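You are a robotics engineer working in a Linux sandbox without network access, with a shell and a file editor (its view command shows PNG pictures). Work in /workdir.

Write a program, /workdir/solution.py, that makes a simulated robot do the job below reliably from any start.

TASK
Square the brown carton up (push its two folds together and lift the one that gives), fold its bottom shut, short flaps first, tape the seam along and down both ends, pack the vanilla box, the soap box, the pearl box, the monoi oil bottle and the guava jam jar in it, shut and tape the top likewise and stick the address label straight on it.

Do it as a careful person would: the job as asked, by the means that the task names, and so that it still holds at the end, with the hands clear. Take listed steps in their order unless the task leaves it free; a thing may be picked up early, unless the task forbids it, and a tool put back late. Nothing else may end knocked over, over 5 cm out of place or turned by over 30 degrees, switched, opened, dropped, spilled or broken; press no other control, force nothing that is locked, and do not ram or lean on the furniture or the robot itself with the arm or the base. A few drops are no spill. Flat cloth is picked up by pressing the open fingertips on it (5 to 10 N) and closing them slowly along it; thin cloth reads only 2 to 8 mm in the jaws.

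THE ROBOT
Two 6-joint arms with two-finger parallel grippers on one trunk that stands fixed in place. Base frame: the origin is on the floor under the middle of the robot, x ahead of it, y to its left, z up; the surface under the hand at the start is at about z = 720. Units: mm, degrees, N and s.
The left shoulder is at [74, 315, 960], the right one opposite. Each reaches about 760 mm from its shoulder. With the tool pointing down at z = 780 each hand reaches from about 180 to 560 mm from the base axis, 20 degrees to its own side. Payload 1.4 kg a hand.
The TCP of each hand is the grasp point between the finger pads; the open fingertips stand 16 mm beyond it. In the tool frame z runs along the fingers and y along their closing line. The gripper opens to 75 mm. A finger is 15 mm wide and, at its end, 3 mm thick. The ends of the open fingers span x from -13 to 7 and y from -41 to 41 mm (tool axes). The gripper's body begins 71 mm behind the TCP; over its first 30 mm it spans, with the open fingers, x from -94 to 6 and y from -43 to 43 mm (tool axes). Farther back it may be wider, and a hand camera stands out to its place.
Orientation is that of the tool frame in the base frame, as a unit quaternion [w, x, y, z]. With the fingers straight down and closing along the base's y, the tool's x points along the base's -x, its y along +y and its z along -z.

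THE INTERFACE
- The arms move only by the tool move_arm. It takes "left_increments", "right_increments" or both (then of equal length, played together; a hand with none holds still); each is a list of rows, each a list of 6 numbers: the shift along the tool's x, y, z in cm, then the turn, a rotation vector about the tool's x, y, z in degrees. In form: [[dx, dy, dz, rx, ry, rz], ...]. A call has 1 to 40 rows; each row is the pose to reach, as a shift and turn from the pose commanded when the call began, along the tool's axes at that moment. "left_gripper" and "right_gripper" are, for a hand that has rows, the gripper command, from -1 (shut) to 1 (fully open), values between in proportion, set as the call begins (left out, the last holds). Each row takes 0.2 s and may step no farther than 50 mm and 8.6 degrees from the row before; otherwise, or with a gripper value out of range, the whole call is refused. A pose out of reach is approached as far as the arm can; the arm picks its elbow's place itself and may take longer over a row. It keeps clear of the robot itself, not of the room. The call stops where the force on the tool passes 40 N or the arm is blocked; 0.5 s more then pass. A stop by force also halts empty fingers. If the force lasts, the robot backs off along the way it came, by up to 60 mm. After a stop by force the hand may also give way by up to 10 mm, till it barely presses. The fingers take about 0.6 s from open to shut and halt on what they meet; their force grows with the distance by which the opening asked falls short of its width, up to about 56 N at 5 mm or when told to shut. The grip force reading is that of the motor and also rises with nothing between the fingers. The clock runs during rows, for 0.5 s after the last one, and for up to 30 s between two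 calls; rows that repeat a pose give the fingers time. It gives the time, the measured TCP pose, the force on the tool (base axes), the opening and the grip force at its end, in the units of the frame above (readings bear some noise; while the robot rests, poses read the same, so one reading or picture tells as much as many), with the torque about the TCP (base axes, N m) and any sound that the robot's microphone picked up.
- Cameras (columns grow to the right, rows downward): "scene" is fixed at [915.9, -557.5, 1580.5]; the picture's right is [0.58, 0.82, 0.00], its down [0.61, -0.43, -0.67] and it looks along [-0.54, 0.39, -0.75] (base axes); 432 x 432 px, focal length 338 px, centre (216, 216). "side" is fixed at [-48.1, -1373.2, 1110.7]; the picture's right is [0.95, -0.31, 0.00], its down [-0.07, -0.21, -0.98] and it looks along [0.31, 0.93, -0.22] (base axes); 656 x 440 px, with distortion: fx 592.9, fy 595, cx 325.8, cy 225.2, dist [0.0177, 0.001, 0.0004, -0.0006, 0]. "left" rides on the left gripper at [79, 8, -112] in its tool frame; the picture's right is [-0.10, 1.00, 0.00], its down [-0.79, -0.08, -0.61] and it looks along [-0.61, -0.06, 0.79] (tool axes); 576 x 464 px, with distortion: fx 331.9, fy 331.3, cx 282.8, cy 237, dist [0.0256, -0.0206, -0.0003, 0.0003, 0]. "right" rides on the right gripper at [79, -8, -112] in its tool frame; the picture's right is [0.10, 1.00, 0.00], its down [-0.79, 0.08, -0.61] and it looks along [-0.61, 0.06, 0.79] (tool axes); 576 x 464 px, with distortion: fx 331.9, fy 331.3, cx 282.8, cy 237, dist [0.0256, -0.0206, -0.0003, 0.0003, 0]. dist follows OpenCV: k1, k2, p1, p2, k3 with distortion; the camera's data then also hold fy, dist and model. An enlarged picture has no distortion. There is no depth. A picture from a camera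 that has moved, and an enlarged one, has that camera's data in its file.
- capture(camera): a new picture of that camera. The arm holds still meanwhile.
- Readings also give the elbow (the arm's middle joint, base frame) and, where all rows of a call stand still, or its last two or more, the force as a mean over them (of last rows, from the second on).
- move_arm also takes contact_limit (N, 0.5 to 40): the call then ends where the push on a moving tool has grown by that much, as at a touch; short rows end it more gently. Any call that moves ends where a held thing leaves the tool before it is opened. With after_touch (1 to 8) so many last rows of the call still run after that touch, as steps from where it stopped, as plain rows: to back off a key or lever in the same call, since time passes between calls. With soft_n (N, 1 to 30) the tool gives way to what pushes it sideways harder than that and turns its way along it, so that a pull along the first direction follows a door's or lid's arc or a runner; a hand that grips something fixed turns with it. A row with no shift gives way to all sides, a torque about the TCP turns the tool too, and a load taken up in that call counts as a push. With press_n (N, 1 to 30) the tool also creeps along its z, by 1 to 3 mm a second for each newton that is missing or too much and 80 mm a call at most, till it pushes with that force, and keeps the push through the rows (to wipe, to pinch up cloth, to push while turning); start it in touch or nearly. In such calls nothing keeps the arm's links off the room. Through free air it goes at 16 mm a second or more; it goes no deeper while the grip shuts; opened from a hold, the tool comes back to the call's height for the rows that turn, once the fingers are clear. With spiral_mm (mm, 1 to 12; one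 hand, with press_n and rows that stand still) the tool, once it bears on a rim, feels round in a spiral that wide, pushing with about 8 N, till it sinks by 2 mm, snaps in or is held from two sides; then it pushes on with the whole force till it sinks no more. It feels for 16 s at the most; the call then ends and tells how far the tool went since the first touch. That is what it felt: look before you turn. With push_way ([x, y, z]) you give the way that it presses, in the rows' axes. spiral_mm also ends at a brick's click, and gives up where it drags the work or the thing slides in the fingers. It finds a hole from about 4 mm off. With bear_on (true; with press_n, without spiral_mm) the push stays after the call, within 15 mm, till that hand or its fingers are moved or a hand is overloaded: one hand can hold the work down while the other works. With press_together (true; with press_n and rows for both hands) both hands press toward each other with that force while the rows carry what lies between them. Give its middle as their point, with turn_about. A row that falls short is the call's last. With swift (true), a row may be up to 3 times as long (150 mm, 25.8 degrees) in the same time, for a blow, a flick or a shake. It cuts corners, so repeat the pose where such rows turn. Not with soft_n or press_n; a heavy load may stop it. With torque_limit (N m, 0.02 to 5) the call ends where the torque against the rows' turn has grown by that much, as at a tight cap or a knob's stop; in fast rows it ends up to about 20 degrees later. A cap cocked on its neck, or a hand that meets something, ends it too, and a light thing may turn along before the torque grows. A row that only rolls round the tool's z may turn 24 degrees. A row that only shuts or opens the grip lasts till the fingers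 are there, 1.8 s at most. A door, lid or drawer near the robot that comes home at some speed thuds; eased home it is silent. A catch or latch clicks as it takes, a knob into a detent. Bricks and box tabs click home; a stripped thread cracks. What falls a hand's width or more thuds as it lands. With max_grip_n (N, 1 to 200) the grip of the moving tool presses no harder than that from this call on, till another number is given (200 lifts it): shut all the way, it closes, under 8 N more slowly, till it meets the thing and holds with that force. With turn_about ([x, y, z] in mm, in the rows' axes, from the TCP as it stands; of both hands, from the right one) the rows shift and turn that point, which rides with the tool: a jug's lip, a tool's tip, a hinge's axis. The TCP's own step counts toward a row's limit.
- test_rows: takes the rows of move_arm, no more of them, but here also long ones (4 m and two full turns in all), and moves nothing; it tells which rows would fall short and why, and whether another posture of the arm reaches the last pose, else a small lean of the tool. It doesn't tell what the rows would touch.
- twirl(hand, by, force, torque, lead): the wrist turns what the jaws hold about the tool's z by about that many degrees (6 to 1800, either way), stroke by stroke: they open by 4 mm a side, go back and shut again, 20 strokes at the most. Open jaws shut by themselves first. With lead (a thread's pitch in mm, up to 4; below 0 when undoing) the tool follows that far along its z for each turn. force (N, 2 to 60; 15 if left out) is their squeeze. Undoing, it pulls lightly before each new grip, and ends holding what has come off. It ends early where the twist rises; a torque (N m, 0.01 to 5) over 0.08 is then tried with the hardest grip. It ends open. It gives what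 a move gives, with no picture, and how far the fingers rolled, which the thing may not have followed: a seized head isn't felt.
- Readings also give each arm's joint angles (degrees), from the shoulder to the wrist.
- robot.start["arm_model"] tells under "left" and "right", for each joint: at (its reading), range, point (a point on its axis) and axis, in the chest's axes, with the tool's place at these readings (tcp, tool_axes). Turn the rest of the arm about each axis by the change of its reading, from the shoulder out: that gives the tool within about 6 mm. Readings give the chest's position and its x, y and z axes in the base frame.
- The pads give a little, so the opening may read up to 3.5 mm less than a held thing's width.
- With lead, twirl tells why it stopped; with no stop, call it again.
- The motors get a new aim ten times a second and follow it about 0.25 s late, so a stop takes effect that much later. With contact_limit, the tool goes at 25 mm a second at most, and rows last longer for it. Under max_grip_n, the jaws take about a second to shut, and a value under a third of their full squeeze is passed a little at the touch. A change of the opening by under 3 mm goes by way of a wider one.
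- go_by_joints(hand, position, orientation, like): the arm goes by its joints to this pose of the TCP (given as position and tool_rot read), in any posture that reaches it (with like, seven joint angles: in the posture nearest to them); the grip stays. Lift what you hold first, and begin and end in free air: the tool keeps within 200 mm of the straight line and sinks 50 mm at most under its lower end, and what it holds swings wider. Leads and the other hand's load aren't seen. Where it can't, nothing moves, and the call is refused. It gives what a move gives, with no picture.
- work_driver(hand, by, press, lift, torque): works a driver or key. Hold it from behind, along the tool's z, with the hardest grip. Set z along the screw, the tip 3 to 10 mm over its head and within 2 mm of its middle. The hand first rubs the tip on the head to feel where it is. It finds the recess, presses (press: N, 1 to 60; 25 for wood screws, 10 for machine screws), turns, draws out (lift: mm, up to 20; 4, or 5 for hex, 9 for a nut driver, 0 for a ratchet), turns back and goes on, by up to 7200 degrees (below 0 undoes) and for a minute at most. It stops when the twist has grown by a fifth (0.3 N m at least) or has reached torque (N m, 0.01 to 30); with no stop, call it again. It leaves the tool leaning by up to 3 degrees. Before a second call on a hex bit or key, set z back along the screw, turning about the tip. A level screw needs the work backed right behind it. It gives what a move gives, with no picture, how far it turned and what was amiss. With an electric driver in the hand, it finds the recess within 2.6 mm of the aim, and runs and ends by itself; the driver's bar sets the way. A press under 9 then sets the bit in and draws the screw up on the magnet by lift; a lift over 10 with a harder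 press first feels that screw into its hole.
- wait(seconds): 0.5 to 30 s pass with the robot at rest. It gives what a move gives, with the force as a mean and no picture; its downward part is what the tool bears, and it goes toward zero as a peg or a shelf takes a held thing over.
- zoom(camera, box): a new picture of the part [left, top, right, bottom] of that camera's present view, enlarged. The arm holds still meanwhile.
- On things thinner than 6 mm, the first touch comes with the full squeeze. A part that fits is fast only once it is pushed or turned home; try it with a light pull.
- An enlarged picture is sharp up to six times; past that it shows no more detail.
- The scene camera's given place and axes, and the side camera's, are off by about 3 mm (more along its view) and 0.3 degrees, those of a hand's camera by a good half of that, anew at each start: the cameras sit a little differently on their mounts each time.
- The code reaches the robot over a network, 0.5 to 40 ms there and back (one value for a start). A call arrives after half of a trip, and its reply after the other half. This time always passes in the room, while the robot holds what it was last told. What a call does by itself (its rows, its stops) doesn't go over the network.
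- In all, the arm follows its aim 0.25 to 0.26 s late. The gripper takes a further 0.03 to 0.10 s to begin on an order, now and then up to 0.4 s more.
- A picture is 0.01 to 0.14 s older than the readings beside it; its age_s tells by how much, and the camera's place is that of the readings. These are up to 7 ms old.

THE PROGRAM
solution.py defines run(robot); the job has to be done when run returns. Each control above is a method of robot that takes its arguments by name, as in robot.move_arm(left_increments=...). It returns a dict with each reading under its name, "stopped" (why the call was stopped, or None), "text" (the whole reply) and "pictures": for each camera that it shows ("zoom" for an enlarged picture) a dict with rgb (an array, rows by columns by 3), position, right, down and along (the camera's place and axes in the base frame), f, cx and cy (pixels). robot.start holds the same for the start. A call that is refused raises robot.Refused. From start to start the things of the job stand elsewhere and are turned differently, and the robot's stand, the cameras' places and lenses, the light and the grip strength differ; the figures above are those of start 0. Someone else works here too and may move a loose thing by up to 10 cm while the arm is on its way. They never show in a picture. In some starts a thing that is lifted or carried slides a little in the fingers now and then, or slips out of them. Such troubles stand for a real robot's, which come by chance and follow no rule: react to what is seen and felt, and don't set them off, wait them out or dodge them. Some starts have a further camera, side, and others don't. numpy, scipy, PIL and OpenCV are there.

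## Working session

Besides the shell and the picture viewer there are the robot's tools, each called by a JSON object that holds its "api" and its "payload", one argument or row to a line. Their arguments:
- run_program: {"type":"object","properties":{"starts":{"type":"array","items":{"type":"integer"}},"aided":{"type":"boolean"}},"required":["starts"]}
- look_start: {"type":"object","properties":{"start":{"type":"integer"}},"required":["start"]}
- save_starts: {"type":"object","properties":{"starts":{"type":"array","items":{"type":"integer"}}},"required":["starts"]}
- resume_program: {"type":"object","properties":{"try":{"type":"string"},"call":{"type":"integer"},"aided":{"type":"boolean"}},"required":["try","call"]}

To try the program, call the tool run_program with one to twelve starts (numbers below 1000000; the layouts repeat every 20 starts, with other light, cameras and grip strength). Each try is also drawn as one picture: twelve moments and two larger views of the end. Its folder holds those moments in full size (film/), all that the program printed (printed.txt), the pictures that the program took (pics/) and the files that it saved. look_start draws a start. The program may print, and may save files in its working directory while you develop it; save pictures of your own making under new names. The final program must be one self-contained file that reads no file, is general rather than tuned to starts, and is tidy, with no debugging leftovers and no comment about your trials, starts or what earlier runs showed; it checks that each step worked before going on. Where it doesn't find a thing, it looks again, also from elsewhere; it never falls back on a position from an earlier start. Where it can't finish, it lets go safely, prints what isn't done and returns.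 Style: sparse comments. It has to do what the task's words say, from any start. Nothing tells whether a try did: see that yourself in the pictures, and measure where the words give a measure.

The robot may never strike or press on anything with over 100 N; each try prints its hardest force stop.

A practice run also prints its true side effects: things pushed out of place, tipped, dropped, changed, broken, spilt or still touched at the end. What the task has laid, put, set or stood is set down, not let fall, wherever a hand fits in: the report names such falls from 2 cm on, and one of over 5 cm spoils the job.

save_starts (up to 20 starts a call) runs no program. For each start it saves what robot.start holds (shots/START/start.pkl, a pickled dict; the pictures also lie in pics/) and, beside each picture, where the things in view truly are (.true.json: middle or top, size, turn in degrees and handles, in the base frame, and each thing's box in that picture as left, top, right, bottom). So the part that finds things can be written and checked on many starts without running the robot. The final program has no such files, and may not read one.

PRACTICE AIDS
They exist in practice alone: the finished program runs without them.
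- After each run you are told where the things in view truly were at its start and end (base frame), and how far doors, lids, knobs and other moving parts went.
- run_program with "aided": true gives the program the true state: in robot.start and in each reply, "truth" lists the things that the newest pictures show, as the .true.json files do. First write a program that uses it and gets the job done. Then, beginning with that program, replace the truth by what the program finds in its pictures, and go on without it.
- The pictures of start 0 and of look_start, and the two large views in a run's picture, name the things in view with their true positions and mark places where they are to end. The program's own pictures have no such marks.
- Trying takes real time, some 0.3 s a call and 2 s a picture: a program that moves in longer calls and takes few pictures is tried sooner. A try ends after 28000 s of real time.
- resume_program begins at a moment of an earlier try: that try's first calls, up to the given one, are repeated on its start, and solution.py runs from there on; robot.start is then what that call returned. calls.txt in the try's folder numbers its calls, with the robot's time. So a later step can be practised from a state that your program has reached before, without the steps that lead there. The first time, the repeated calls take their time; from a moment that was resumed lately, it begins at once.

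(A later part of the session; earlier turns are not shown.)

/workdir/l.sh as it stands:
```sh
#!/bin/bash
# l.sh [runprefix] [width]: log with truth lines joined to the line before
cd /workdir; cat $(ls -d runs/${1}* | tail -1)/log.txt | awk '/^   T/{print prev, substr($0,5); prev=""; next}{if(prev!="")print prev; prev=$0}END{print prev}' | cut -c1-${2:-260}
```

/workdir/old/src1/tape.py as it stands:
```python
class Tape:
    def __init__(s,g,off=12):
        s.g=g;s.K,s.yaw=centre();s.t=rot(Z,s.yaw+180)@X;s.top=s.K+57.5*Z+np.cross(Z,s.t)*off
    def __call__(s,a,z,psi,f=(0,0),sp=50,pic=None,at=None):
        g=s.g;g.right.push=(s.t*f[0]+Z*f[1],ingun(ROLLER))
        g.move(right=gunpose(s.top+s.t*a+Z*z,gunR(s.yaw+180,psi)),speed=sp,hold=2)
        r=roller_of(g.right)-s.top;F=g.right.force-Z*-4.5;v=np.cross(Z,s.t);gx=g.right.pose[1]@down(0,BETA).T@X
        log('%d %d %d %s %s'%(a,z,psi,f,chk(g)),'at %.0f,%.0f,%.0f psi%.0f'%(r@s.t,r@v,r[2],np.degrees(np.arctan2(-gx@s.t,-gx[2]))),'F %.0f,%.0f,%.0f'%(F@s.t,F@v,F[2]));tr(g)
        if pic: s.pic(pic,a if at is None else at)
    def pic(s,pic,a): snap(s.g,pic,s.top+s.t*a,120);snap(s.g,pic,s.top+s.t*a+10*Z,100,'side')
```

```bash
cd /workdir && cat src/fold.py
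```

```text
# Squaring, turning and folding the carton

FORK = 24.0
CORNER = vec(7, 0, 16)
SQUARING = {"left": 0, "right": FORK}


def stop_pose(carton, along, pitch, out=0.0, up=0.0):
    """The shut fingertips on the table, against the left fold."""
    return tip(carton.floor(along, 125 + out, up), rz(carton.yaw) @ rx(-30) @ down(0, pitch), CORNER)


def fork_pose(carton, along, pitch, angle, out=0.0, up=0.0, lean=None):
    """The parted fingers astride the right fold, when the walls stand at this angle."""
    lean = lean or np.interp(angle, (15, 70, 90, 135), (10, 35, 40, 25))
    t, l = np.radians([max(angle, 1), lean])
    inner = min(FORK / np.cos(l), FORK * (np.sin(l) / np.tan(t) + np.cos(l)) - CARD * np.sin(t))
    point = carton.floor(along, inner - out - LENGTH / 2 - WIDTH * np.cos(t), 7 + WIDTH * np.sin(t) + up)
    return tip(point, rz(carton.yaw) @ rx(lean) @ down(0, pitch), CORNER + FORK / 2 * Y)


def slid(carton, a=0.0, b=0.0):
    return carton.moved(carton.place + rz(carton.yaw) @ vec(a, b, 0))


def by_hand(pairs):
    return {side: [pair[side] for pair in pairs] for side in SIGN}


class Turn:
    """A way to take the carton between the fingertips of both hands, turn it end over end and set it down elsewhere."""

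    def __init__(self, stance, yaw, half, spread, leans, rolls, heights, force):
        self.stance, self.yaw, self.half, self.spread = stance, yaw, half, spread
        self.leans, self.rolls, self.heights, self.force = leans, rolls, heights, force

    def hands(self, place, option, height, part, gap=0.0):
        lean, roll = option[0] + np.interp(part, (0, 1), self.leans), option[1] + np.interp(part, (0, 1), self.rolls)
        middle, R = standing(place, TABLE + height)
        return {side: tip(middle + s * (self.half + gap) * R[:, 1], R @ ry(-lean) @ rx(-s * self.spread) @ down() @ rz(-s * roll))
                for side, s in SIGN.items()}

    def path(self, start, end, option):
        low, high, last = self.heights
        return ([self.hands(start, option, low, 0)] + [self.hands(start + (end - start) * u, option, high, u) for u in np.linspace(0, 1, 7)]
                + [self.hands(end, option, last, 1)])

    def result(self, place):
        return Carton(place + self.yaw * Z, self.stance, 90.0)


FLIP = Turn("legs", 90, 122, 50, (30, 0), (-30, 52), (87, 182, 141), 7)
OVER = Turn("upright", 0, 88, 55, (55, 0), (-55, 95), (126, 197, 70), 7)
SLIDE = Turn("upright", 0, 88, 50, (20, 20), (0, 0), (62, 62, 62), 10)


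def flap_of(carton, side, short):
    return max((1, 3) if short else (0, 2), key=lambda k: SIGN[side] * carton.outward(k)[1])


def flap_pose(carton, side, short, option, angle, reach=None, gap=0.0):
    """The shut fingertips on the outer face of the flap on this hand's side; a reach below 0 is on its wall."""
    s, k, (lean, turn, along) = SIGN[side], flap_of(carton, side, short), option
    ahead = heading(carton.outward(k)) - 90 * s
    if short:
        R = leaning(ahead, lean) @ down(ahead - s * (90 - turn), np.interp(angle, (0, 110, 150), (46, 35, 12)))
    else:
        R = rz(ahead) @ rx(-s * (28 + turn)) @ down(0, 25 + lean)
    reach = (66 if short else np.interp(angle, (50, 90), (72, 62))) if reach is None else reach
    point, normal = carton.on_flap(k, angle, reach, -s * along)
    return touching(point + (CARD / 2 + gap) * normal, R, normal)


def pinch_pose(carton, k, way, pitch, along, up=0.0):
    return carton.on_flap(k, carton.flaps[0, k], 68, along)[0] + up * Z, down(carton.yaw + way, pitch)


class Folder(Bench):
    def squaring_room(self, carton, along, left_pitch, right_pitch, shift):
        there = slid(carton, b=-shift)
        stops = [stop_pose(c, along, left_pitch, *at) for c, at in ((carton, (5, 60)), (carton, (5, 0)), (carton, ()), (there, (0, 14)))]
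        forks = [fork_pose(c, along, right_pitch, *at) for c, at in ((carton, (carton.walls, 8, 60)), (carton, (carton.walls, 8)), (carton, (88,)), (there, (88,)))]
        yield self.room({"left": stops, "right": forks}, SQUARING)
        yield self.room({"right": [fork_pose(there, along, right_pitch, angle) for angle in (110, 135)]}, FORK, alone=True)
        yield self.distance(block_balls(there.moved(walls=135).bulk(), 40), ("carton", "poster")) + 25

    def plan_squaring(self, carton):
        return self.choose(lambda *option: self.squaring_room(carton, *option), (0, -25, 25, -45), (0, 15, 30), (0, 15, 30),
                           (110,) if carton.walls < 5 else (0, 55, 110), cost=lambda a, l, r, shift: 0.04 * (abs(a) + l + r) + 0.01 * shift)

    def slide_flat(self, a, b):
        """Slides the flat carton along the table under the fingertips of both hands."""
        def poses(carton, up):
            return {side: tip(carton.floor(-10, across, 11 + up), down(carton.yaw - 15 * SIGN[side], 25), CORNER)
                    for side, across in (("left", 50), ("right", -210))}

        self.approach(lambda: (poses(self.carton, 80), None))
        self.move(**poses(self.carton, 0), speed=60)
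        for arm in self.arm.values():
            arm.push = -8 * Z, TIP
        self.move(**poses(self.carton, 0), hold=1)
        self.note_carton(slid(self.carton, a, b))
        self.move(**poses(slid(self.carton, 0.1 * a, 0.1 * b), 0), speed=40, hold=1)
        self.relax()
        self.move(**poses(self.carton, 80))
        self.see_carton()

    def make_room(self):
        """Slides the flat carton to where the hands can get at both of its folds."""
        def score(a, b):
            carton = slid(self.carton, a, b)
            yield self.free(carton) + 8
            yield self.plan_squaring(carton)[1]

        for _ in range(2):
            if self.carton.walls < 5 and self.plan_squaring(self.carton)[1] < 6:
                by, _ = self.choose(score, (0, -30, -60, 25), (0, -25, 25, -50, 50), cost=lambda a, b: 0.04 * np.hypot(a, b))
                if any(by):
                    self.slide_flat(*by)

    def raise_walls(self, squeeze):
        """Pushes the folds together, lifts the right one and holds the walls well past square till the creases have set."""
        def plan():
            self.make_room()
            along, left_pitch, right_pitch, _ = option = self.plan_squaring(self.carton)[0]
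            return {"left": stop_pose(self.carton, along, left_pitch, 8, 90),
                    "right": fork_pose(self.carton, along, right_pitch, self.carton.walls, 8, 90)}, option

        def stop(*at):
            return stop_pose(carton, along, left_pitch, *at)

        def fork(*at, **lean):
            return fork_pose(carton, along, right_pitch, *at, **lean)

        def lift(angle, inward, onward, up=None):
            force = rz(carton.yaw) @ rx(-angle) @ vec(0, inward, onward)
            self.right.push = force, TIP
            if up is None:
                return self.go("right", fork(angle), speed=60, hold=1)
            self.left.push = force * vec(-1, -1, 0) - Z * (up < 2), TIP
            self.move(stop(0, up), fork(angle), speed=60, hold=1)

        along, left_pitch, right_pitch, shift = self.approach(plan, SQUARING, loose=(12, 4, 4))
        carton, start = self.carton, self.carton.walls
        self.move(stop(6, 20), fork(start, 8, 20))
        self.settle("left", "right")
        self.move(stop(3, 0), fork(start, 8, -2), speed=40)
        self.move(stop(0, 1), fork(start, 0, -2), speed=40)
        if start < 12:
            for force, up in ((10, -2), (10, 12), (squeeze - 4, 12), (squeeze, 12)):
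                across = rz(carton.yaw) @ Y * force
                self.left.push, self.right.push = (-across - Z, TIP), (across, TIP)
                self.move(stop(0, 1), fork(start, 0, up), speed=40, hold=1)
        for angle, force in ((12, squeeze - 2), (25, 11), (45, 8), (65, 7), (88, 5)):
            if angle > min(start, 87):
                lift(angle, force, 2, 1)
        if shift:
            lift(88, 2, 1, 15)
            carton = slid(carton, b=-shift - 10)
            lift(88, 2, 0, 15)
            lift(88, 7, 2, 15)
            p, R = self.left.pose
            carton = slid(carton, b=(p + R @ CORNER - carton.centre) @ rz(carton.yaw)[:, 1] - 126)
        self.relax("left")
        self.go("left", [stop(30, 40), stop(90, 190)])
        self.note_carton(carton.moved(walls=92.0))
        self.home("left")
        for angle, force in ((100, 6), (118, 4), (135, 3)):
            lift(angle, force, 2)
        self.wait(30)
        self.relax()
        self.go("right", [fork(angle, 0, 12, lean=30) for angle in (125, 110, 100, 90)] + [fork(90, 40, 30, lean=30), fork(90, 110, 60, lean=30)], speed=80)

    def square(self):
        for squeeze in (18, 21, 24, 24):
            self.raise_walls(squeeze)
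            self.see_carton(loose=(20, 4, 4))
            if abs(self.carton.walls - 92) < 9:
                return
        raise Trouble("the carton does not stay square")

    def turn_carton(self, turn, suits, *ranges):
        """Turns the carton with both hands and sets it down where it suits what comes next."""
        def path_room(place, *option):
            start = self.carton.place
            yield self.room(by_hand([turn.hands(start, option, low, 0, 25), turn.hands(place, option, last, 1, 25)]))
            yield self.room(by_hand(turn.path(start, place, option)))

        def plan_hands(place):
            return self.choose(lambda *option: path_room(place, *option), (0, 10, 20, -10), (0, -12, -24), cost=lambda lean, roll: 0.1 * (abs(lean) - roll))

        def score(*place):
            yield self.free(turn.result(vec(*place)))
            yield plan_hands(vec(*place))[1]
            yield from suits(turn.result(vec(*place)))

        def plan():
            place = vec(*self.choose(score, *ranges)[0])
            option = plan_hands(place)[0]
            return turn.hands(self.carton.place, option, low + 50, 0, 45), (place, option)

        def squeeze(yaw):
            for side, s in SIGN.items():
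                self.arm[side].push = rz(yaw) @ Y * -s * turn.force, TIP

        low, _, last = turn.heights
        place, option = self.approach(plan)
        start = self.carton.place
        path = turn.path(start, place, option)
        self.move(**turn.hands(start, option, low, 0, 15))
        self.settle("left", "right")
        self.move(**path[0], speed=40)
        squeeze(start[2])
        self.move(**by_hand(path[:2]), speed=80, hold=1)
        squeeze((start[2] + place[2]) / 2)
        self.move(**by_hand(path[2:-1] + [turn.hands(place, option, min(last + 20, turn.heights[1]), 1)]), speed=80, turn=30)
        self.move(**path[-1], speed=30, hold=1)
        self.relax()
        self.move(**by_hand([turn.hands(place, option, last, 1, 20), turn.hands(place, option, last + 40, 1, 60)]), speed=60)
        self.note_carton(turn.result(place))

    def stand_up(self):
        """Stands the carton on its top flaps, bottom up."""
        self.turn_carton(FLIP, self.short_room, self.edge_range(400, 100), (0, 30, -30, 60, -60), (0, 10, -10))
        self.see_carton(loose=(4, 8, 4))

    def edge_range(self, best, inset):
        """Distances from the robot at which the carton may stand, the better ones first."""
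        return sorted(np.arange(max(self.edge + inset, 310), max(self.edge + 240, 470), 20), key=lambda x: abs(x - best))

    def flap_room(self, carton, side, short, option):
        k, panels = flap_of(carton, side, short), carton.blocks()
        path = [flap_pose(carton, side, short, option, angle) for angle in ((50, 90, 120, 145) if short else (50, 90))]
        path += [flap_pose(carton, side, short, option, 0, reach, 25) for reach in (-8, 70)]
        return self.room({side: path}, alone=True, also=[panels[4 + (k + 1) % 4], panels[4 + (k + 3) % 4]] if short else ())

    def plan_flaps(self, carton, short):
        """For each hand how it is best held to fold its flap, and the room that leaves."""
        ranges = ((0, 10, 20), (0, 20), (0, -20, 20)) if short else ((0, 12, -12), (0, 10), (0, -30))
        plans = {side: self.choose(lambda *option: self.flap_room(carton, side, short, option), *ranges,
                                   cost=lambda lean, turn, along: 0.1 * (abs(lean) + turn + abs(along))) for side in SIGN}
        return {side: plan[0] for side, plan in plans.items()}, min(plan[1] for plan in plans.values())

    def short_room(self, carton):
        yield 40 - 2 * abs(wrap(carton.yaw - 90, 180))
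        yield self.plan_flaps(carton.moved(flaps=carton.flaps * [[0], [1]]), True)[1]

    def fold(self, side, short, option, angles, force, weight=0.0):
        """Folds a flap through these angles, while the other hand pushes against that and presses down with weight."""
        carton, other = self.carton, self.arm[OTHER[side]]
        for before, angle in zip(angles, angles[1:]):
            normal = carton.on_flap(flap_of(carton, side, short), angle, 0)[1]
            self.arm[side].push = -force * normal - np.interp(angle, (95, 125), (0, 3)) * Z, TIP
            other.push = force * normal * vec(1, 1, 0) * (angle < 90) - weight * Z, TIP
            path = [flap_pose(carton, side, short, option, a) for a in ((before + angle) / 2, angle)]
            self.move(**{side: path, other.side: other.aim}, speed=80, hold=1)
        carton.flaps[0, flap_of(carton, side, short)] = 90

    def come_to_flaps(self, short, side):
        """Brings one hand to its flap and the other to the wall across from it; gives the way each is held."""
        def poses(options, gap, up=0):
            angle = self.carton.flaps[0, flap_of(self.carton, side, short)]
            return {side: shifted(flap_pose(self.carton, side, short, options[side], angle, None, gap), up * Z),
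                    OTHER[side]: shifted(flap_pose(self.carton, OTHER[side], short, options[OTHER[side]], 0, -8, gap), up * Z)}

        def plan():
            options = self.plan_flaps(self.carton, short)[0]
            return poses(options, 45, 25), options

        options = self.approach(plan)
        self.move(**poses(options, 14), speed=80)
        self.settle("left", "right")
        self.move(**poses(options, -1), speed=40)
        return options

    def fold_short(self):
        """Bends each short flap well into the carton and holds it there, so that it stays down."""
        deepest = 145 if self.carton.stance == "legs" else 138
        for attempt in range(6):
            angles = {side: self.carton.flaps[0, flap_of(self.carton, side, True)] for side in SIGN}
            side = min(SIGN, key=angles.get)
            if angles[side] > 78:
                return
            option = self.come_to_flaps(True, side)[side]
            self.fold(side, True, option, [angles[side]] + [a for a in (15, 40, 65, 90, 115, deepest) if a > angles[side] + 5], 5)
            self.wait(20 if attempt < 2 else 30)
            self.relax()
            back = [flap_pose(self.carton, side, True, option, angle, gap=gap) for angle, gap in ((120, 3), (95, 8), (70, 20), (30, 45))]
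            self.move(**{side: back, OTHER[side]: backed(self.arm[OTHER[side]].aim, 50)}, speed=80)
            self.see_carton(side, loose=(2, 20, 4))
        raise Trouble("the short flaps do not stay down")

    def drag_path(self, place, side, k, way, pitch, along):
        return [pinch_pose(self.carton.moved(self.carton.place + (place - self.carton.place) * u), k, way, pitch, along, up)
                for u, up in ((0, 0), (0, 45), (0.25, 20), (0.5, 20), (0.75, 20), (1, 45), (1, 0))]

    def plan_drag(self, place):
        """The best way to take the carton there by a long flap."""
        ways = [way for way in (0, 180) if abs(wrap((self.carton.yaw + place[2]) / 2 + way)) < 110]
        return self.choose(lambda side, *option: self.room({side: self.drag_path(place, side, *option)}, 40, alone=True),
                           SIGN, (0, 2), ways, (30, 15, 45), (0, -50, 50), cost=lambda side, k, way, pitch, along: 0.05 * abs(pitch - 30) + 0.06 * abs(along))

    def drag(self, place, lift):
        def plan():
            side, *option = self.plan_drag(place)[0]
            self.home(OTHER[side])
            return {side: pinch_pose(self.carton, *option, 75)}, (side, option)

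        side, option = self.approach(plan, 50)
        path = self.drag_path(place, side, *option)
        self.go(side, path[1])
        self.settle(side)
        self.go(side, path[0], speed=60)
        if self.grip(side, 0, 25) > 1:
            self.go(side, [shifted(path[0], lift * Z)] + [shifted(pose, (lift - 20) * Z) for pose in path[2:5]] + [shifted(path[6], lift * Z)], speed=70, turn=25)
            self.go(side, shifted(path[6], -Z), speed=35, hold=1)
            self.note_carton(self.carton.moved(place))
        self.grip(side, 50)
        self.go(side, shifted(self.arm[side].aim, 55 * Z))
        self.see_carton(side)

    def step_toward(self, goal):
        """The goal, or a place on the way to it, to which the carton can be taken in one go."""
        def place(part, dx, dy):
            return self.carton.place + (goal - self.carton.place) * part + vec(dx, dy, 0)

        def score(*option):
            for u in (1, 0.75, 0.5, 0.25):
                yield self.free(self.carton.moved(self.carton.place + (place(*option) - self.carton.place) * u)) + 6
            yield self.plan_drag(place(*option))[1]

        parts = (1, 0.5) if abs(goal[2] - self.carton.yaw) < 100 else (0.5,)
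        return place(*self.choose(score, parts, (0, -30, 30), (0, -50, 50), enough=8, cost=lambda part, dx, dy: 6 * (1 - part) + 0.2 * np.hypot(dx, dy) * part ** 2)[0])

    def bring(self, suits, *ranges, lift=15):
        """Moves the open carton till it stands where it suits what comes next."""
        def score(*place):
            yield self.free(self.carton.moved(place))
            yield from suits(self.carton.moved(place))

        goal, room = self.choose(score, *ranges)
        for attempt in range(6):
            if all(part > min(room, 12) - 3 - attempt for part in suits(self.carton)) or offset(self.carton.place, vec(*goal)) < 8:
                return
            self.drag(self.step_toward(vec(*goal)), lift)
        raise Trouble("the carton cannot be brought to its place")
```

```bash
cd /workdir && cat src/tape.py src/pack.py
```

```text
# Shutting the long flaps and taping the seam

ROLLER = vec(141.5, -50.5, 29)
GUN_GRASP = vec(-48, -17, 24)
NOSE_DOWN = np.array([[0, 1, 0], [0, 0, -1], [-1, 0, 0]], float)
# The roller's way: along the seam, above the top, the gun's lean, and the push along the seam and downward
FAR_END = ((152, 30, 26, 0, 0), (150, -42, 20, 0, 0), (135, -44, 20, 0, 0), (135, -44, 20, -5, 0), (135, -8, 26, -5, 0))
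FAR_TOP = ((138, 6, 28, 0, 0), (132, 20, 30, 0, 0), (116, 20, 32, 0, 0), (116, 12, 32, 0, 9), (45, 12, 30, -2, 9))
NEAR_TOP = ((-116, 12, 34, -2, 9),)
NEAR_END = ((-122, 20, 36, 0, 0), (-146, 14, 42, 0, 0), (-145, -10, 48, 0, 0), (-135, -10, 48, 6, 0), (-135, -50, 52, 6, 0))
CUT = ((-135, -50, 44, 6, 0), (-138, -50, 36, 6, 0), (-141, -50, 28, 6, 0))
AWAY = ((-172, -40, 32, 0, 0), (-172, 40, 32, 0, 0))


def gun_grasp(place, slant):
    origin, R = standing(place)
    return origin + R @ GUN_GRASP, R @ down(0, slant)


def gun_hold(slant):
    return relative(gun_grasp(0 * X, slant), standing(0 * X))


def roller_pose(carton, hold, skews, a, height, lean, *_):
    return carrying(hold, carton.top(a, 0, height), rz(carton.yaw + np.interp(a, (-120, 120), skews)) @ ry(-lean) @ NOSE_DOWN, ROLLER)


def straddle_pose(carton, turn, pitch, height):
    """The open fingers, one on each long flap, near the end."""
    return tip(carton.top(-96, 0, height), down(carton.yaw + turn, pitch), vec(5, 0, 16))


def pin_pose(carton, turn, pitch, height):
    return tip(carton.top(25, 45, height), down(carton.yaw + turn, pitch), CORNER)


class Taper(Folder):
    def plan_roller(self, carton, holds):
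        def score(hold, near, far):
            path = [roller_pose(carton, holds[hold], (near, far), *at) for at in FAR_END[:2] + FAR_END[-1:] + NEAR_TOP + NEAR_END[1:] + CUT[-1:] + AWAY]
            return self.room({"right": path}, 22, alone=True, held=KINDS["tape gun"].balls(holds[hold]))

        return self.choose(score, holds, (0, 5), (0, -5), cost=lambda hold, near, far: 0.3 * (near - far) + 0.1 * (40 - hold))

    def plan_beside(self, carton, pose, width, rows, turns, hold):
        """How the left hand is best held on the carton while the gun goes through these rows."""
        def score(*option):
            return self.room({"left": [pose(carton, *option, height) for height in (0, 70) for _ in rows], "right": guns * 2},
                             {"left": width, "right": 22}, held=KINDS["tape gun"].balls(hold)) + 15

        guns = [roller_pose(carton, hold, (0, 0), *at) for at in rows]
        return self.choose(score, turns, (38, 46, 28), enough=20)

    def plan_straddle(self, carton):
        return self.plan_beside(carton, straddle_pose, 75, FAR_TOP[-1:], (0, -12, -24), gun_hold(38))

    def plan_pin(self, carton):
        return self.plan_beside(carton, pin_pose, 0, NEAR_TOP + CUT[-1:] + AWAY, (-90, -70, -50), gun_hold(38))

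    def gun_room(self, carton, slant):
        pose = gun_grasp(self.places["tape gun"], slant)
        path = [pose, hover(pose), shifted(pose, 100 * Z)]
        return self.room({"right": path}, 50, ("carton", "table", "tape gun"), True, [carton.bulk()])

    def tape_room(self, carton):
        carton = carton.moved(flaps=carton.flaps * [[0], [1]] + [[90], [0]])
        holds = {slant: gun_hold(slant) for slant in (40, 35)}
        yield self.gun_room(carton, 38)
        yield self.plan_roller(carton, holds)[1]
        yield self.plan_flaps(carton, False)[1]
        yield self.plan_straddle(carton)[1]
        yield self.plan_pin(carton)[1]

    def shut_long(self):
        """Folds the long flaps one after the other; they spring back halfway, and the left hand then holds both down."""
        for _ in range(4):
            options = self.come_to_flaps(False, "left")
            carton = self.carton
            right, left = carton.flaps[0, ::2]
            self.fold("left", False, options["left"], [left] + [a for a in (15, 40, 65, 90) if a > min(left + 5, 80)], 6)
            self.relax("right")
            self.left.push = -10 * Z, TIP
            self.move(self.left.aim, [flap_pose(carton, "right", False, options["right"], *at) for at in ((0, -8, 20), (0, 40, 20), (right, None, 12), (right,))], speed=80)
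            self.fold("right", False, options["right"], [right] + [a for a in (15, 40, 65, 90) if a > min(right + 5, 80)], 6, 12)
            self.wait(20)
            self.relax()
            self.move(**{side: [flap_pose(carton, side, False, options[side], angle, gap=gap) for angle, gap in ((75, 4), (55, 8), (35, 20), (20, 60))] for side in SIGN}, speed=80)
            carton.flaps[0, ::2] = 53
            self.note_carton(carton)
            self.travel("right", shifted(hover(gun_grasp(self.places["tape gun"], 38)), 80 * Z), 50)
            option = self.approach(lambda: ({"left": straddle_pose(self.carton, *self.plan_straddle(self.carton)[0], 95)}, self.plan_straddle(self.carton)[0]),
                                   75, loose=(1.5, 14, 4))
            if self.carton.flaps[0, ::2].min() < 38:
                continue
            self.go("left", straddle_pose(self.carton, *option, 55), speed=80)
            self.settle("left")
            self.go("left", straddle_pose(self.carton, *option, 35), speed=50)
            self.left.push = -15 * Z, TIP
            self.go("left", straddle_pose(self.carton, *option, -1), speed=40, hold=2)
            self.carton.flaps[0] = 90
            self.see_carton("left", stay=True)
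            p, R = self.left.pose
            if (p + R @ vec(5, 0, 16) - self.carton.top(0, 0, 0))[2] < 8:
                return option
            self.relax()
            self.go("left", straddle_pose(self.carton, *option, 95), speed=80)
            self.carton.flaps[0, ::2] = 45
            self.see_carton("left", loose=(1.5, 25, 4))
        raise Trouble("the long flaps do not shut")

    def see_gun(self):
        """Measures how the gun lies in the hand."""
        views = [self.shoot("left"), self.shoot("right"), self.zoom(self.right.pose[0], 200)]

    def roll(self, rows, skews):
        """Takes the roller through these rows; those with the same push go in one move."""
        arm = self.right
        for (onward, weight), group in itertools.groupby(rows, lambda row: row[3:]):
            arm.push = rz(self.carton.yaw) @ vec(onward, 0, -weight), arm.hold[0] + arm.hold[1] @ ROLLER
            self.go("right", [roller_pose(self.carton, arm.hold, skews, *row) for row in group], speed=50, turn=20, hold=1)

    def tape(self, straddle):
        def plan():
            return lambda place: gun_grasp(place, slant)

        slant = self.plan_roller(self.carton, {slant: gun_hold(slant) for slant in (40, 35)})[0][0]
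        self.pick("right", "tape gun", plan, 50, 22, 200)
        self.go("right", shifted(self.right.aim, 120 * Z), speed=100)
        skews = self.plan_roller(self.carton, {slant: self.right.hold})[0][1:]
        self.travel("right", roller_pose(self.carton, self.right.hold, skews, 130, 45, 28), speed=140, turn=28)
        self.settle("right")
        self.see_gun()
        self.roll(FAR_END + FAR_TOP, skews)
        self.relax("left")
        self.go("left", [straddle_pose(self.carton, *straddle, 20), shifted(straddle_pose(self.carton, *straddle, 50), rz(self.carton.yaw) @ vec(-30, 130, 0))])
        self.home("left")
        self.roll(NEAR_TOP, skews)
        pin = self.plan_pin(self.carton)[0]
        self.travel("left", pin_pose(self.carton, *pin, 45), 0)
        self.go("left", pin_pose(self.carton, *pin, 0), speed=50)
        self.left.push = rz(self.carton.yaw) @ vec(-3, 0, -11), TIP
        self.go("left", self.left.aim)
        self.roll(NEAR_END + CUT, skews)
        self.left.push = -8 * Z, TIP
        self.roll(AWAY, skews)
        self.relax()
        self.go("left", pin_pose(self.carton, *pin, 60))
        self.put("right", "tape gun", self.places["tape gun"], 50)

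    def to_taping(self):
        self.note_carton(self.carton.facing(15))
        self.bring(self.tape_room, self.edge_range(430, 110), (-100, -60, -140, -20, 20, 60), (15, 25, 5, 35, -5), lift=15 * (self.carton.stance == "legs"))

    def seal(self):
        self.tape(self.shut_long())


# Packing and labelling

FLOOR = TABLE + 6
# For each thing: its place in the carton and how far it leans as it goes in, then the height, width and force of the grip
SLOTS = {
    "vanilla box": ((48, -45, -11), 21, 36, 16),
    "soap box": ((76, 38, 12), 21, 46, 14),
    "pearl box": ((76, -30, -9), 23, 52, 14),
    "guava jam jar": ((5, -40, -5), 58, 38, 25),
    "monoi oil bottle": ((19, 4, 0), 69, 27, 25),
}


def good_grasp(name, place, turn, pitch, along):
    """turn is from the thing's long side; for a round thing it is the heading itself."""
    R = rz(place[2] + turn)
    return vec(*place[:2], TABLE + SLOTS[name][1]) + along * R[:, 0], R @ down(0, pitch)


def slot_path(carton, name, pitch, along, turn, tilt):
    """From above the flaps down to the thing's place; it enters near the middle and tilted, for the sake of reach."""
    (a, b, lean), height, width, _ = SLOTS[name]
    a, b = a + along, b - height * np.sin(np.radians(lean))
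    height += FLOOR - TABLE + width / 2 * np.sin(np.radians(abs(lean)))

    def pose(a, b, up, tilt):
        return carton.floor(a, b, height + up), rz(carton.yaw) @ rx(lean * (up < 100)) @ down(turn, pitch + tilt)

    return [pose(a + 1.2 * tilt, 0, 215, tilt), pose(a + tilt, 0.2 * b, 145, 0.7 * tilt), pose(a + 0.5 * tilt, 0.8 * b, 78, 0.3 * tilt),
            pose(a, b, 20, 0), pose(a, b, 0, 0)]


def label_grasp(place, turn, roll, inward=12, up=1.0):
    return tip(vec(*place[:2], TABLE + 75 + up) + rz(place[2]) @ X * (inward - 57), down(place[2] + turn, 60) @ rz(roll))


# The label hangs from the fingers: its far end touches first, then it is bowed down. Along, height and pitch.
LAYING = ((-25, 110, 62), (-25, 80, 62), (-25, 66, 62), (-32, 55, 62), (-42, 42, 62), (-50, 26, 60), (-54, 16, 56))
LEAVING = ((-62, 15, 56), (-70, 16, 56), (-80, 18, 56), (-105, 22, 56))
LABEL_B = 40


def label_pose(carton, turn, roll, a, height, pitch):
    return carton.top(a, LABEL_B, height), down(carton.yaw + turn, pitch) @ rz(roll)


def dab_pose(carton, way, lean, turn, height, a=28, b=LABEL_B):
    return touching(carton.top(a, b, height), leaning(carton.yaw + way, lean) @ down(carton.yaw + turn), Z)


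class Packer(Taper):
    def plan_pick(self, side, name, pitch, along):
        place, period = self.places[name], KINDS[name].period
        turns = np.arange(0, 360, period) if period else heading(place - base(side)) - place[2] + np.array([0, 25, -25, 50, -50, 75, -75])

        def score(turn):
            pose = good_grasp(name, place, turn, pitch, along)
            return self.room({side: [pose, hover(pose), shifted(pose, 70 * Z)]}, SLOTS[name][2] + 22, ("table", name), True)

        return self.choose(score, turns)

    def plan_slot(self, carton, side, name, pitch, along):
        panels = carton.blocks()[:8]

        def score(turn, tilt):
            return self.room({side: slot_path(carton, name, pitch, along, turn, tilt)}, SLOTS[name][2] + 8, alone=True, also=panels) + 8

        return self.choose(score, (0,), (0, 12, 24), cost=lambda turn, tilt: 0.1 * tilt)

    def grips(self, name):
        """The pitches and the shifts along the thing with which it may be gripped."""
        if name == "vanilla box":
            return (30, 38, 46), (0, 12)
        return ((40, 34, 46), (-6, -14)) if KINDS[name].period else ((4, 10, -2), (0,))

    def slot_room(self, carton, side, *names):
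        for name in names:
            yield self.choose(lambda *grip: self.plan_slot(carton, side, name, *grip)[1], *self.grips(name))[1]

    def plan_pack(self, side, name):
        def score(*grip):
            yield self.plan_pick(side, name, *grip)[1]
            yield self.plan_slot(self.carton, side, name, *grip)[1]

        return self.choose(score, *self.grips(name))

    def take_good(self, side, name, grip):
        def plan():
            turn = self.plan_pick(side, name, *grip())[0][0] + self.places[name][2]
            return lambda place: good_grasp(name, place, wrap(turn - place[2] + (KINDS[name].period and wrap(place[2] - turn, KINDS[name].period))), *grip())

        _, _, width, force = SLOTS[name]
        self.pick(side, name, plan, min(width + 22, 75), width, force)

    def restage(self, side, name):
        """Moves a thing to where it can be gripped as its place in the carton needs."""
        def score(x, y, turn):
            self.places[name] = place = vec(x, y, heading(vec(x, y, 0) - base(side)) + turn)
            pose = good_grasp(name, place, 0, *grip)
            yield self.distance(placed(KINDS[name].filling, *standing(place)), (name,)) - 10
            yield self.room({side: [pose, shifted(pose, 100 * Z)]}, 70, ("table", name), True)
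            yield self.plan_pack(side, name)[1]

        def reach(*grip):
            return self.plan_pick(side, name, *grip)[1]

        start, s = self.places[name], SIGN[side]
        grip = self.choose(reach, (10, 20, 30, 40, 47), (0, -25) if name == "vanilla box" else (0,), cost=lambda pitch, along: 0.1 * (pitch - along))[0]
        ranges = self.edge + vec(45, 80, 120, 160, 200, 250), s * vec(330, 280, 380, 430, 230, 480, 530, 180), (0, 30, -30)
        next(score(*self.choose(score, *ranges)[0]))
        place, self.places[name] = self.places[name], start
        self.take_good(side, name, lambda: grip)
        self.go(side, shifted(self.arm[side].aim, 60 * Z))
        self.put(side, name, place + (heading(self.arm[side].hold[1].T @ -X) * -1) * Z, min(SLOTS[name][2] + 22, 75))

    def pack(self, side, name):
        arm, width = self.arm[side], SLOTS[name][2]
        for _ in range(2):
            if self.plan_pack(side, name)[1] < 3:
                self.restage(side, name)
        grip = self.plan_pack(side, name)[0]
        self.take_good(side, name, lambda: grip)
        self.go(side, shifted(arm.aim, 60 * Z))

        def plan():
            option = self.plan_slot(self.carton, side, name, *grip)[0]
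            return {side: slot_path(self.carton, name, *grip, *option)[0]}, option

        option = self.approach(plan, None)
        path = slot_path(self.carton, name, *grip, *option)
        self.go(side, path[0])
        self.settle(side)
        self.go(side, path[1:4], speed=80)
        self.lower(side, path[4], width + 8)
        self.go(side, path[3::-1], speed=100)
        self.shoot(side)

    def turn_over(self):
        self.turn_carton(OVER, lambda carton: self.slot_room(carton, "right", "vanilla box"),
                         self.edge_range(400, 110), (-40, 0, -80, 40), (0, 10, -10))
        self.carton.flaps[1] = 90
        self.see_carton(loose=(1.5, 8, 1))

    def pack_all(self):
        """The right hand puts the vanilla box at the far end; the carton is then turned about for the left hand."""
        names = list(SLOTS)
        for side, some, yaw in (("right", names[:1], 0), ("left", names[1:], -180)):
            s = SIGN[side]
            self.note_carton(self.carton.facing(yaw))
            self.bring(lambda carton: self.slot_room(carton, side, *some[::-1]),
                       self.edge_range(400, 100), s * vec(100, 60, 140, 20, -20, 180), -s * vec(30, 20, 40, 10, 50), lift=0)
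            for name in some:
                self.pack(side, name)

    def to_short(self):
        self.note_carton(self.carton.facing(90))
        self.bring(self.short_room, self.edge_range(400, 95), (0, 30, -30, 60, -60), (90, 100, 80), lift=0)

    def plan_dab(self, carton, turn, roll):
        lefts = [label_pose(carton, turn, roll, *at) for at in (LAYING[-1], LEAVING[-1])]
        ranges = (90, 120, 60), (36,), (60, 30, 90)
        return self.choose(lambda *option: self.room({"left": lefts, "right": [dab_pose(carton, *option, h) for h in (0, 0)]}, {"left": 10, "right": 0}) - 10,
                           *ranges, enough=10)

    def plan_label(self, carton):
        def score(turn, roll):
            grasp = label_grasp(self.places["label"], turn, roll)
            yield self.room({"left": [grasp, hover(grasp), shifted(grasp, 120 * Z)]}, 22, ("label", "table", "carton"), True, [carton.bulk()])
            yield self.room({"left": [label_pose(carton, turn, roll, *at) for at in LAYING[::3] + LEAVING[-1:]]}, 10, alone=True)
            yield self.plan_dab(carton, turn, roll)[1]

        return self.choose(score, (0, -12, 12), (90, -90), enough=10, cost=lambda turn, roll: 0.3 * abs(turn) + (roll < 0))

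    def to_label(self):
        self.note_carton(self.carton.facing(0))
        if self.plan_label(self.carton)[1] < 5:
            self.turn_carton(SLIDE, lambda carton: [self.plan_label(carton.moved(flaps=self.carton.flaps))[1] + 3],
                             self.edge_range(430, 110), (40, 0, 80, -40, 120), (-15, -5, -25, 5))
            self.carton.flaps[:] = 90
            self.see_carton(loose=(1, 1, 1))

    def label(self):
        for _ in range(4):
            turn, roll = self.plan_label(self.carton)[0]
            self.arrive({"left": hover(label_grasp(self.places["label"], turn, roll))}, 22)
            if self.see_thing("left", "label"):
                break
        place = self.places["label"]
        self.go("left", label_grasp(place, turn, roll, -15, 4), speed=80)
        self.settle("left")
        self.go("left", label_grasp(place, turn, roll), speed=40)
        self.settle("left")
        self.grip("left", 0, 30)
        self.go("left", [label_grasp(place, turn, roll, *at) for at in ((9, 16), (2, 41), (-18, 120))], speed=35)
        self.left.held = beads((0, 0, 10), down(0, 60).T @ rz(0) @ vec(80, 0, -67) @ rz(roll), 30)
        self.approach(lambda: ({"left": label_pose(self.carton, turn, roll, *LAYING[0])}, None), None, loose=(1, 1, 1))
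        carton = self.carton
        self.go("left", label_pose(carton, turn, roll, *LAYING[1]))
        self.settle("left")
        self.go("left", [label_pose(carton, turn, roll, *at) for at in LAYING[2:]], speed=30, hold=1)
        self.left.held = NOTHING
        dab = self.plan_dab(carton, turn, roll)[0]
        self.travel("right", dab_pose(carton, *dab, 45, b=-20), 0)
        self.go("right", [dab_pose(carton, *dab, 35), dab_pose(carton, *dab, 12)], speed=80)
        self.settle("right")
        self.right.push = -8 * Z, TIP
        self.go("right", dab_pose(carton, *dab, 0), speed=30, hold=2)
        self.grip("left", 10)
        self.go("left", [label_pose(carton, turn, roll, *at) for at in LEAVING], speed=20)
        self.go("left", shifted(self.left.aim, rz(carton.yaw) @ vec(-10, 60, 50)))
        self.home("left")
        self.relax()
        self.go("right", dab_pose(carton, *dab, 15))
        for a in (48, 0, -25, -48):
            self.go("right", dab_pose(carton, *dab, 12, a))
            self.right.push = -6 * Z, TIP
            self.go("right", dab_pose(carton, *dab, 0, a), speed=30, hold=2)
            self.relax()
            self.go("right", dab_pose(carton, *dab, 15, a))
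        self.go("right", dab_pose(carton, *dab, 70))
        self.home()
        self.zoom(carton.top(0, 0, 0), 160)
```

```bash
cd /workdir && ./l.sh 045 200 | sed -n '/== 2/,$p' | head -60; ls runs/045_start0 | head -50; cat tools/t21.py; cat tools/common.py | head -80
```

```text
== 2 stand_up
  choose stand_up/turn_carton/approach/plan ['403', '0', '0'] 27
  choose rn_carton/approach/plan/plan_hands ['0', '0'] 45
m78 t157 turn_carton/approach/arrive/travel r e0,-2,-2 F1,0,0 w0 
m79 t160 turn_carton/approach/arrive/travel l e-2,-1,0 F0,1,1 w0 
  fit_carton share 0.88 doubt 0.3
  SAW v31 lying [404.3 -74.6   0.8] w94 -1,-1,0,-2 0,0,0,-1 off 0 
m83 t162 stand_up/turn_carton l e-1,1,-1 F-1,0,1 w0 r e-1,-1,0 F1,0,0 w0 
m84 t162 stand_up/turn_carton/settle l e-1,-1,1 F-1,1,1 w0 
m85 t163 stand_up/turn_carton/settle l e-1,2,-1 F0,0,1 w0 r e3,-1,0 F-2,0,0 w0 
m86 t164 stand_up/turn_carton l e2,4,0 F-3,2,1 w0 r e-1,-3,-3 F0,-2,0 w0 rw=90
m87 t166 stand_up/turn_carton l e1,2,-4 F0,6,-2 w0 r e0,0,-3 F0,-7,-2 w0 brow=406,-62,815,-89,1 rw=81
m88 t171 stand_up/turn_carton l e-4,-16,13 F0,0,0 w0 r e-5,16,9 F-2,0,1 w0 brow=351,-10,861,-61,90 rw=61
m89 t172 stand_up/turn_carton l e-4,-15,13 F0,0,1 w0 r e-5,15,10 F1,0,1 w0 
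m90 t174 stand_up/turn_carton l e2,1,-2 F1,0,-1 w0 r e2,1,-2 F-1,1,-1 w0 
  fit_carton share 0.09 doubt 2.8
  fit_carton share 0.48 doubt 2.9
m92 t181 d_up/see_carton/look/arrive/travel l e-1,2,0 F1,0,2 w74 
m94 t187 d_up/see_carton/look/arrive/travel r e1,1,-1 F1,-1,1 w74 
m96 t190 stand_up/see_carton/home/travel r e1,-1,-1 F0,1,-1 w74 
m97 t192 stand_up/see_carton/home/travel l e1,0,0 F0,-1,0 w74 
  fit_carton share 0.21 doubt 1.2
  fit_carton share 0.41 doubt 0.6
m99 t196 d_up/see_carton/look/arrive/travel l e-1,2,0 F1,1,0 w74 
m101 t198 d_up/see_carton/look/arrive/travel r e3,2,1 F0,-1,1 w74 
m103 t201 stand_up/see_carton/home/travel r e1,0,0 F-1,0,-1 w74 
m104 t203 stand_up/see_carton/home/travel l e2,-1,-1 F0,-1,-1 w74 
  fit_carton share 0.16 doubt 1.0
  fit_carton share 0.45 doubt 0.4
m106 t207 d_up/see_carton/look/arrive/travel l e0,-1,0 F1,0,0 w74 
m108 t209 d_up/see_carton/look/arrive/travel r e1,-2,2 F0,1,2 w74 
m110 t212 stand_up/see_carton/home/travel l e-1,1,0 F3,1,2 w74 
m111 t214 stand_up/see_carton/home/travel r e0,-2,-2 F-2,2,-1 w74 
  fit_carton share 0.36 doubt 0.7
  fit_carton share 0.41 doubt 1.6
Traceback (most recent call last):
  File "solution.py", line 2097, in play
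    name(g) if callable(name) else getattr(g, name)(*args)
                                   ~~~~~~~~~~~~~~~~^^^^^^^
  File "solution.py", line 1513, in stand_up
    self.see_carton(loose=(4, 8, 4))
    ~~~~~~~~~~~~~~~^^^^^^^^^^^^^^^^^
  File "solution.py", line 2064, in new
    r = old(self, *a, **k); after(self, r, a, k); return r
  File "solution.py", line 1162, in see_carton
    raise Trouble("the carton is not to be found")
sol.Trouble: the carton is not to be found

calls.txt
ck01.pkz
ck02.pkz
film
film.png
log.txt
pics
printed.txt
solution.py
v001.pkz
v002.pkz
v003.pkz
v004.pkz
v005.pkz
v006.pkz
v007.pkz
v008.pkz
v009.pkz
v010.pkz
v011.pkz
v012.pkz
v013.pkz
v014.pkz
v015.pkz
v016.pkz
v017.pkz
v018.pkz
v019.pkz
v020.pkz
v021.pkz
v022.pkz
v023.pkz
v024.pkz
v025.pkz
v026.pkz
v027.pkz
v028.pkz
v029.pkz
v030.pkz
v031.pkz
v032.pkz
v033.pkz
v034.pkz
v035.pkz
v036.pkz
v037.pkz
v038.pkz
v039.pkz
v040.pkz
v041.pkz
import sys;sys.argv=sys.argv[:1];__name__='x';exec(open('tools/t20.py').read())
g=setup(0)
def show(side,path):
    for p in path:
        q,sp=g.arm[side].joints(*p);print(side[0],I(p[0]),'q',I(q),'spare %.0f'%sp,'m %.0f'%g.arm[side].margin(*p))
def part(i,nh=0):
    for n,k in(('upper',6),('fore',7),('wrist',4),('motor',2),('palm',len(PALM)-1),('cam',1),('finger',2*len(FINGER))):
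        if i<k:return n+str(i)
        i-=k
    return 'held'
def why(s,paths,width=0,skip=("carton","table"),alone=False,also=(),held=NOTHING):
    out=[]
    for side,path in paths.items():
        P=stack(path);m=s.arm[side].margin(*P);k=m.argmin();q,sp=s.arm[side].joints(*path[k]);out.append((2.5*m[k],'reach %s#%d q%s sp%d'%(side[0],k,I(q),sp)))
        B=s.arm[side].balls(P,each(width,side),held if side==list(paths)[-1] else NOTHING)
        named=[(n,b) for n,bs in s.blocks.items() if n not in skip for b in bs]+[('also%d'%i,b) for i,b in enumerate(also)]
        for n,b in named:
            d=block_gap(B[:,6:,None,:],[b]);k,i=np.unravel_index(d.argmin(),d.shape);out.append((d.min(),'%s %s#%d %s'%(n,side[0],k,part(i+6))))
        d=B[:,6:19+len(PALM),2]-B[:,6:19+len(PALM),3]-TABLE;out.append((d.min(),'table'))
    return ' | '.join('%d %s'%o for o in sorted(out)[:3])
import pickle,json,glob,sys,os,zlib,time
for _f in 'core body motion see carton eyes things work fold tape pack job'.split():
    if os.path.exists(f'/workdir/src/{_f}.py'): exec(compile(open(f'/workdir/src/{_f}.py').read(),_f+'.py','exec'))
np.set_printoptions(precision=1,suppress=True,linewidth=200)
def start(s): return pickle.load(open(f'/workdir/shots/{s}/start.pkl','rb'))
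def truth(s):
    T={}
    for c in ['scene','left','right','side']:
        f=f'/workdir/shots/{s}/pics/000_{c}.true.json'
        if os.path.exists(f):
            for t in json.load(open(f))['things']: T.setdefault(t['name'],t)
    return T
def flat(T):
    if 'brown carton' in T: t=T['brown carton'];return vec(*t['centre'][:2],t['yaw']+90)
    t=T['brown carton back wall'];a=t['axis'];yaw=np.degrees(np.arctan2(-a[1],-a[0]))
    return vec(*(vec(*t['centre'])+rz(yaw)@vec(0,170,-10))[:2],yaw)
def load(f): return pickle.loads(zlib.decompress(open(f,'rb').read()))
def asview(d):
    v=View.__new__(View);v.__dict__.update(d);v.maps={};return v
def montage(ims,cols,w,f='/workdir/view/a.png'):
    ims=[cv2.resize(i,(w,int(i.shape[0]*w/i.shape[1])),interpolation=cv2.INTER_AREA if w<i.shape[1] else cv2.INTER_CUBIC) for i in ims];rows=[]
    for i in range(0,len(ims),cols):
        r=ims[i:i+cols];h=max(a.shape[0] for a in r)
        rows.append(np.hstack([np.pad(a,((0,h-a.shape[0]),(0,0),(0,0))) for a in r]+[np.zeros((h,w,3),np.uint8)]*(cols-len(r))))
    cv2.imwrite(f,np.vstack(rows))
def draw(v,blocks=None,text='',only=None):
    im=v.rgb[:,:,::-1].copy();im[v.clear==0]=im[v.clear==0]*.6+[70,0,70]
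    if blocks is not None:
        e=Edges(v,blocks,only).match(5)
        for u,o,h in zip(e.uv,e.outer,e.hits(2.5)): cv2.circle(im,(int(u[0]*8),int(u[1]*8)),12,((0,255,0) if h else (0,0,255)) if o else ((255,255,0) if h else (255,0,255)),-1,cv2.LINE_AA,3)
    cv2.putText(im,text,(4,22),0,.7,(0,255,255),2);return im
GUNS={0:(424,-371,10),1:(374,-421,10),5:(435,-401,17)}
def trueplace(T,name):
    t=T.get({'label':'address label','tape gun':'blue tape gun'}.get(name,name))
    return None if t is None else vec(*t['centre'][:2],t['yaw']+90*(name=='label'))
def drawthing(im,v,name,place,col=(0,255,255)):
    for sh,pts in KINDS[name].parts: cv2.polylines(im,[cv2.convexHull(np.int32(8*v.project(stood(pts+TABLE*Z,place[None])[0])))],True,col,1,cv2.LINE_AA,3)
```

View /workdir/start0/pics/000_scene.png

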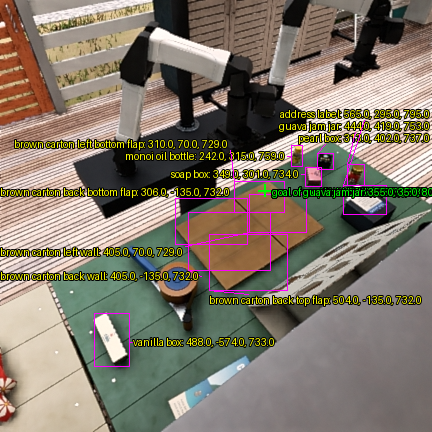

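```bash
cd /workdir && cat tools/t20.py; cat tools/ed.py; cat b.sh l.sh; tail -25 /tmp/feas.txt | cut -c1-400
```

```text
"""offline feasibility: t20.py layouts [verbose]"""
exec(open('tools/common.py').read());exec(open('tools/fake.py').read())
import traceback
KN=pickle.load(open('tools/known.pkl','rb')) if os.path.exists('tools/known.pkl') else {}
V=len(sys.argv)>2
class G(Packer):
    def see_carton(s,*a,**k): s.note_carton(s.carton);return 0
    def see_thing(s,*a): return True
    def see_gun(s,*a): pass
    def shoot(s,*a): pass
    def zoom(s,*a): pass
    def grip(s,side,w,f=200):
        s.robot.hold[side]=s.expect if w==0 else 0;s.expect=3
        return Packer.grip(s,side,w,f)
    def pick(s,side,name,plan,opening,width,force): s.expect=width;Packer.pick(s,side,name,plan,opening,width,force)
    def drag(s,place,lift): s.out.append('drag'+I(place)+':%d'%s.plan_drag(place)[1]);Packer.drag(s,place,lift)
    def slide_flat(s,*a): s.out.append('slide'+I(a));Packer.slide_flat(s,*a)
    def restage(s,*a): Packer.restage(s,*a);s.out.append('restage '+a[1][:4]+I(s.places[a[1]]))
    def choose(s,*a,**k):
        s.depth+=1;r=Packer.choose(s,*a,**k);s.depth-=1
        if s.depth==0 and (V or r[1]<5) and not any(f.name in('short_room','slot_room','tape_room') for f in traceback.extract_stack()):
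            t='%s%s:%d'%(traceback.extract_stack()[-2].name.replace('plan_',''),'('+','.join(x[0] if isinstance(x,str) else '%d'%x for x in r[0])+')',r[1])
            if t not in s.out and (V or traceback.extract_stack()[-3].name not in('short_room','slot_room','<lambda>','<genexpr>','make_room')):s.out.append(t)
        return r
    def move(s,left=None,right=None,**k):
        r=Packer.move(s,left,right,**k)
        for n,p in(('left',left),('right',right)):
            if p is not None:
                m=s.arm[n].margin(*stack(p if isinstance(p,list) else [p])).min()
                if m<0:s.out.append('REACH %s %s %d'%([f.name for f in traceback.extract_stack() if f.name not in('go','move')][-1],n[0],m))
        g=gap(s.left.balls(s.left.aim),s.right.balls(s.right.aim))
        if g<33:s.out.append('GAP %s %d'%([f.name for f in traceback.extract_stack() if f.name not in('go','move')][-1],g))
        return r
def I(v): return ','.join('%d'%round(x) for x in np.ravel(v))
def setup(n):
    g=G(Fake(n));g.depth=0;g.expect=3;g.out=[];T=truth(n);v=g.masked(g.scene)
    g.edge=table_edge(v);g.note_carton(Carton(flat(T)))
    k=KN.get(n,{})
    g.blocks['poster']=k.get('poster') or poster_blocks(poster_foot([v],vec(g.edge+390,g.carton.floor(0,-60,0)[1],0)))
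    for name in KINDS:
        p=k.get(name,trueplace(T,name))
        if p is None:
            p,q=find([v],name,vec(g.edge+210,g.carton.floor(0,-60,0)[1]+(370 if name not in('tape gun','vanilla box') else -400),0),(220,260,180));g.out.append('?'+name[:4]+I(p)+' %.2f'%q)
        g.note(name,p)
    g.home();return g
if __name__=='__main__':
  for n in eval(sys.argv[1]):
    g=setup(n);t0=time.time();print('#',n,'edge %d'%g.edge,I(g.carton.place),*g.out)
    for st in STEPS[1:]:
        g.out=[];t=time.time()
        try: getattr(g,st)()
        except Trouble as e: print('  ',st,'TROUBLE',e,*g.out);break
        if V or g.out or time.time()-t>20: print('  ',st,I(g.carton.place),'cpu%d'%(time.time()-t),*g.out)
    print('   t%d calls %d cpu %d'%(g.robot.t,g.robot.n,time.time()-t0),flush=True)
def sub(f,a,b,n=1):
    f='/workdir/src/'+f+'.py';s=open(f).read(); assert a in s,(f,a); open(f,'w').write(s.replace(a,b,n))
def cut(f,a,b,new=''):
    """replace from a up to (not including) b"""
    f='/workdir/src/'+f+'.py';s=open(f).read(); i=s.index(a); j=s.index(b,i+1) if b else len(s); open(f,'w').write(s[:i]+new+s[j:])
#!/bin/bash
cd /workdir; cat src/{core,body,motion,see,carton,eyes}.py $(for f in things work fold tape pack job; do ls src/$f.py 2>/dev/null; done) src/dev.py ${@:-src/exp.py} > solution.py; python3 -m py_compile solution.py
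#!/bin/bash
# l.sh [runprefix] [width]: log with truth lines joined to the line before
cd /workdir; cat $(ls -d runs/${1}* | tail -1)/log.txt | awk '/^   T/{print prev, substr($0,5); prev=""; next}{if(prev!="")print prev; prev=$0}END{print prev}' | cut -c1-${2:-260}
   to_label 435,40,-15 cpu10 label(0,90):-6 plan(435,40,-15):4 hands(0,0):4
   t850 calls 447 cpu 38
# 17 edge 278 455,85,0
   to_taping 428,-100,5 cpu2 drag428,-100,5:43
   pack_all 398,60,-30 cpu8 drag403,30,-105:20 drag398,60,-30:79 pack(40,-6):-10 restage(20,0):-4 pick(90):-4 restage pear398,330,-85
   to_short 393,0,90 cpu0 drag393,0,90:16
   to_taping 428,-100,15 cpu2 drag428,-100,15:16 REACH travel r 0
   to_label 428,40,-15 cpu1 label(-12,90):4
   t840 calls 442 cpu 25
# 18 edge 232 417,116,-21
   square 368,-13,-21 cpu1 REACH raise_walls l 0
   to_taping 422,-60,15 cpu1 drag422,-60,15:39
   pack_all 392,100,-30 cpu6 drag397,70,-105:35 drag392,100,-30:74 pack(34,-6):-4 restage(10,0):0 pick(0):0 restage soap352,430,24
   to_short 407,0,90 cpu0 drag407,0,90:88
   to_taping 422,-100,15 cpu1 drag422,-100,15:104
   to_label 422,40,-15 cpu10 label(12,90):-53 plan(422,40,-15):4 hands(-10,0):4
   t845 calls 443 cpu 33
# 19 edge 324 520,117,10 ?tape601,-307,-3 0.62
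   square 552,-62,10 cpu3 slide0,-50
   to_taping 434,-100,5 cpu2 drag434,-100,5:39
   pack_all 444,100,-20 cpu7 drag439,30,-100:38 drag444,100,-20:79 pack(34,-6):-7 restage soap369,480,210
   to_short 419,0,90 cpu0 drag419,0,90:101
   to_taping 434,-100,15 cpu2 step_toward(1,0,0):3 drag434,-100,15:101
   to_label 434,40,-5 cpu1 label(-12,90):4
   t851 calls 448 cpu 26
```

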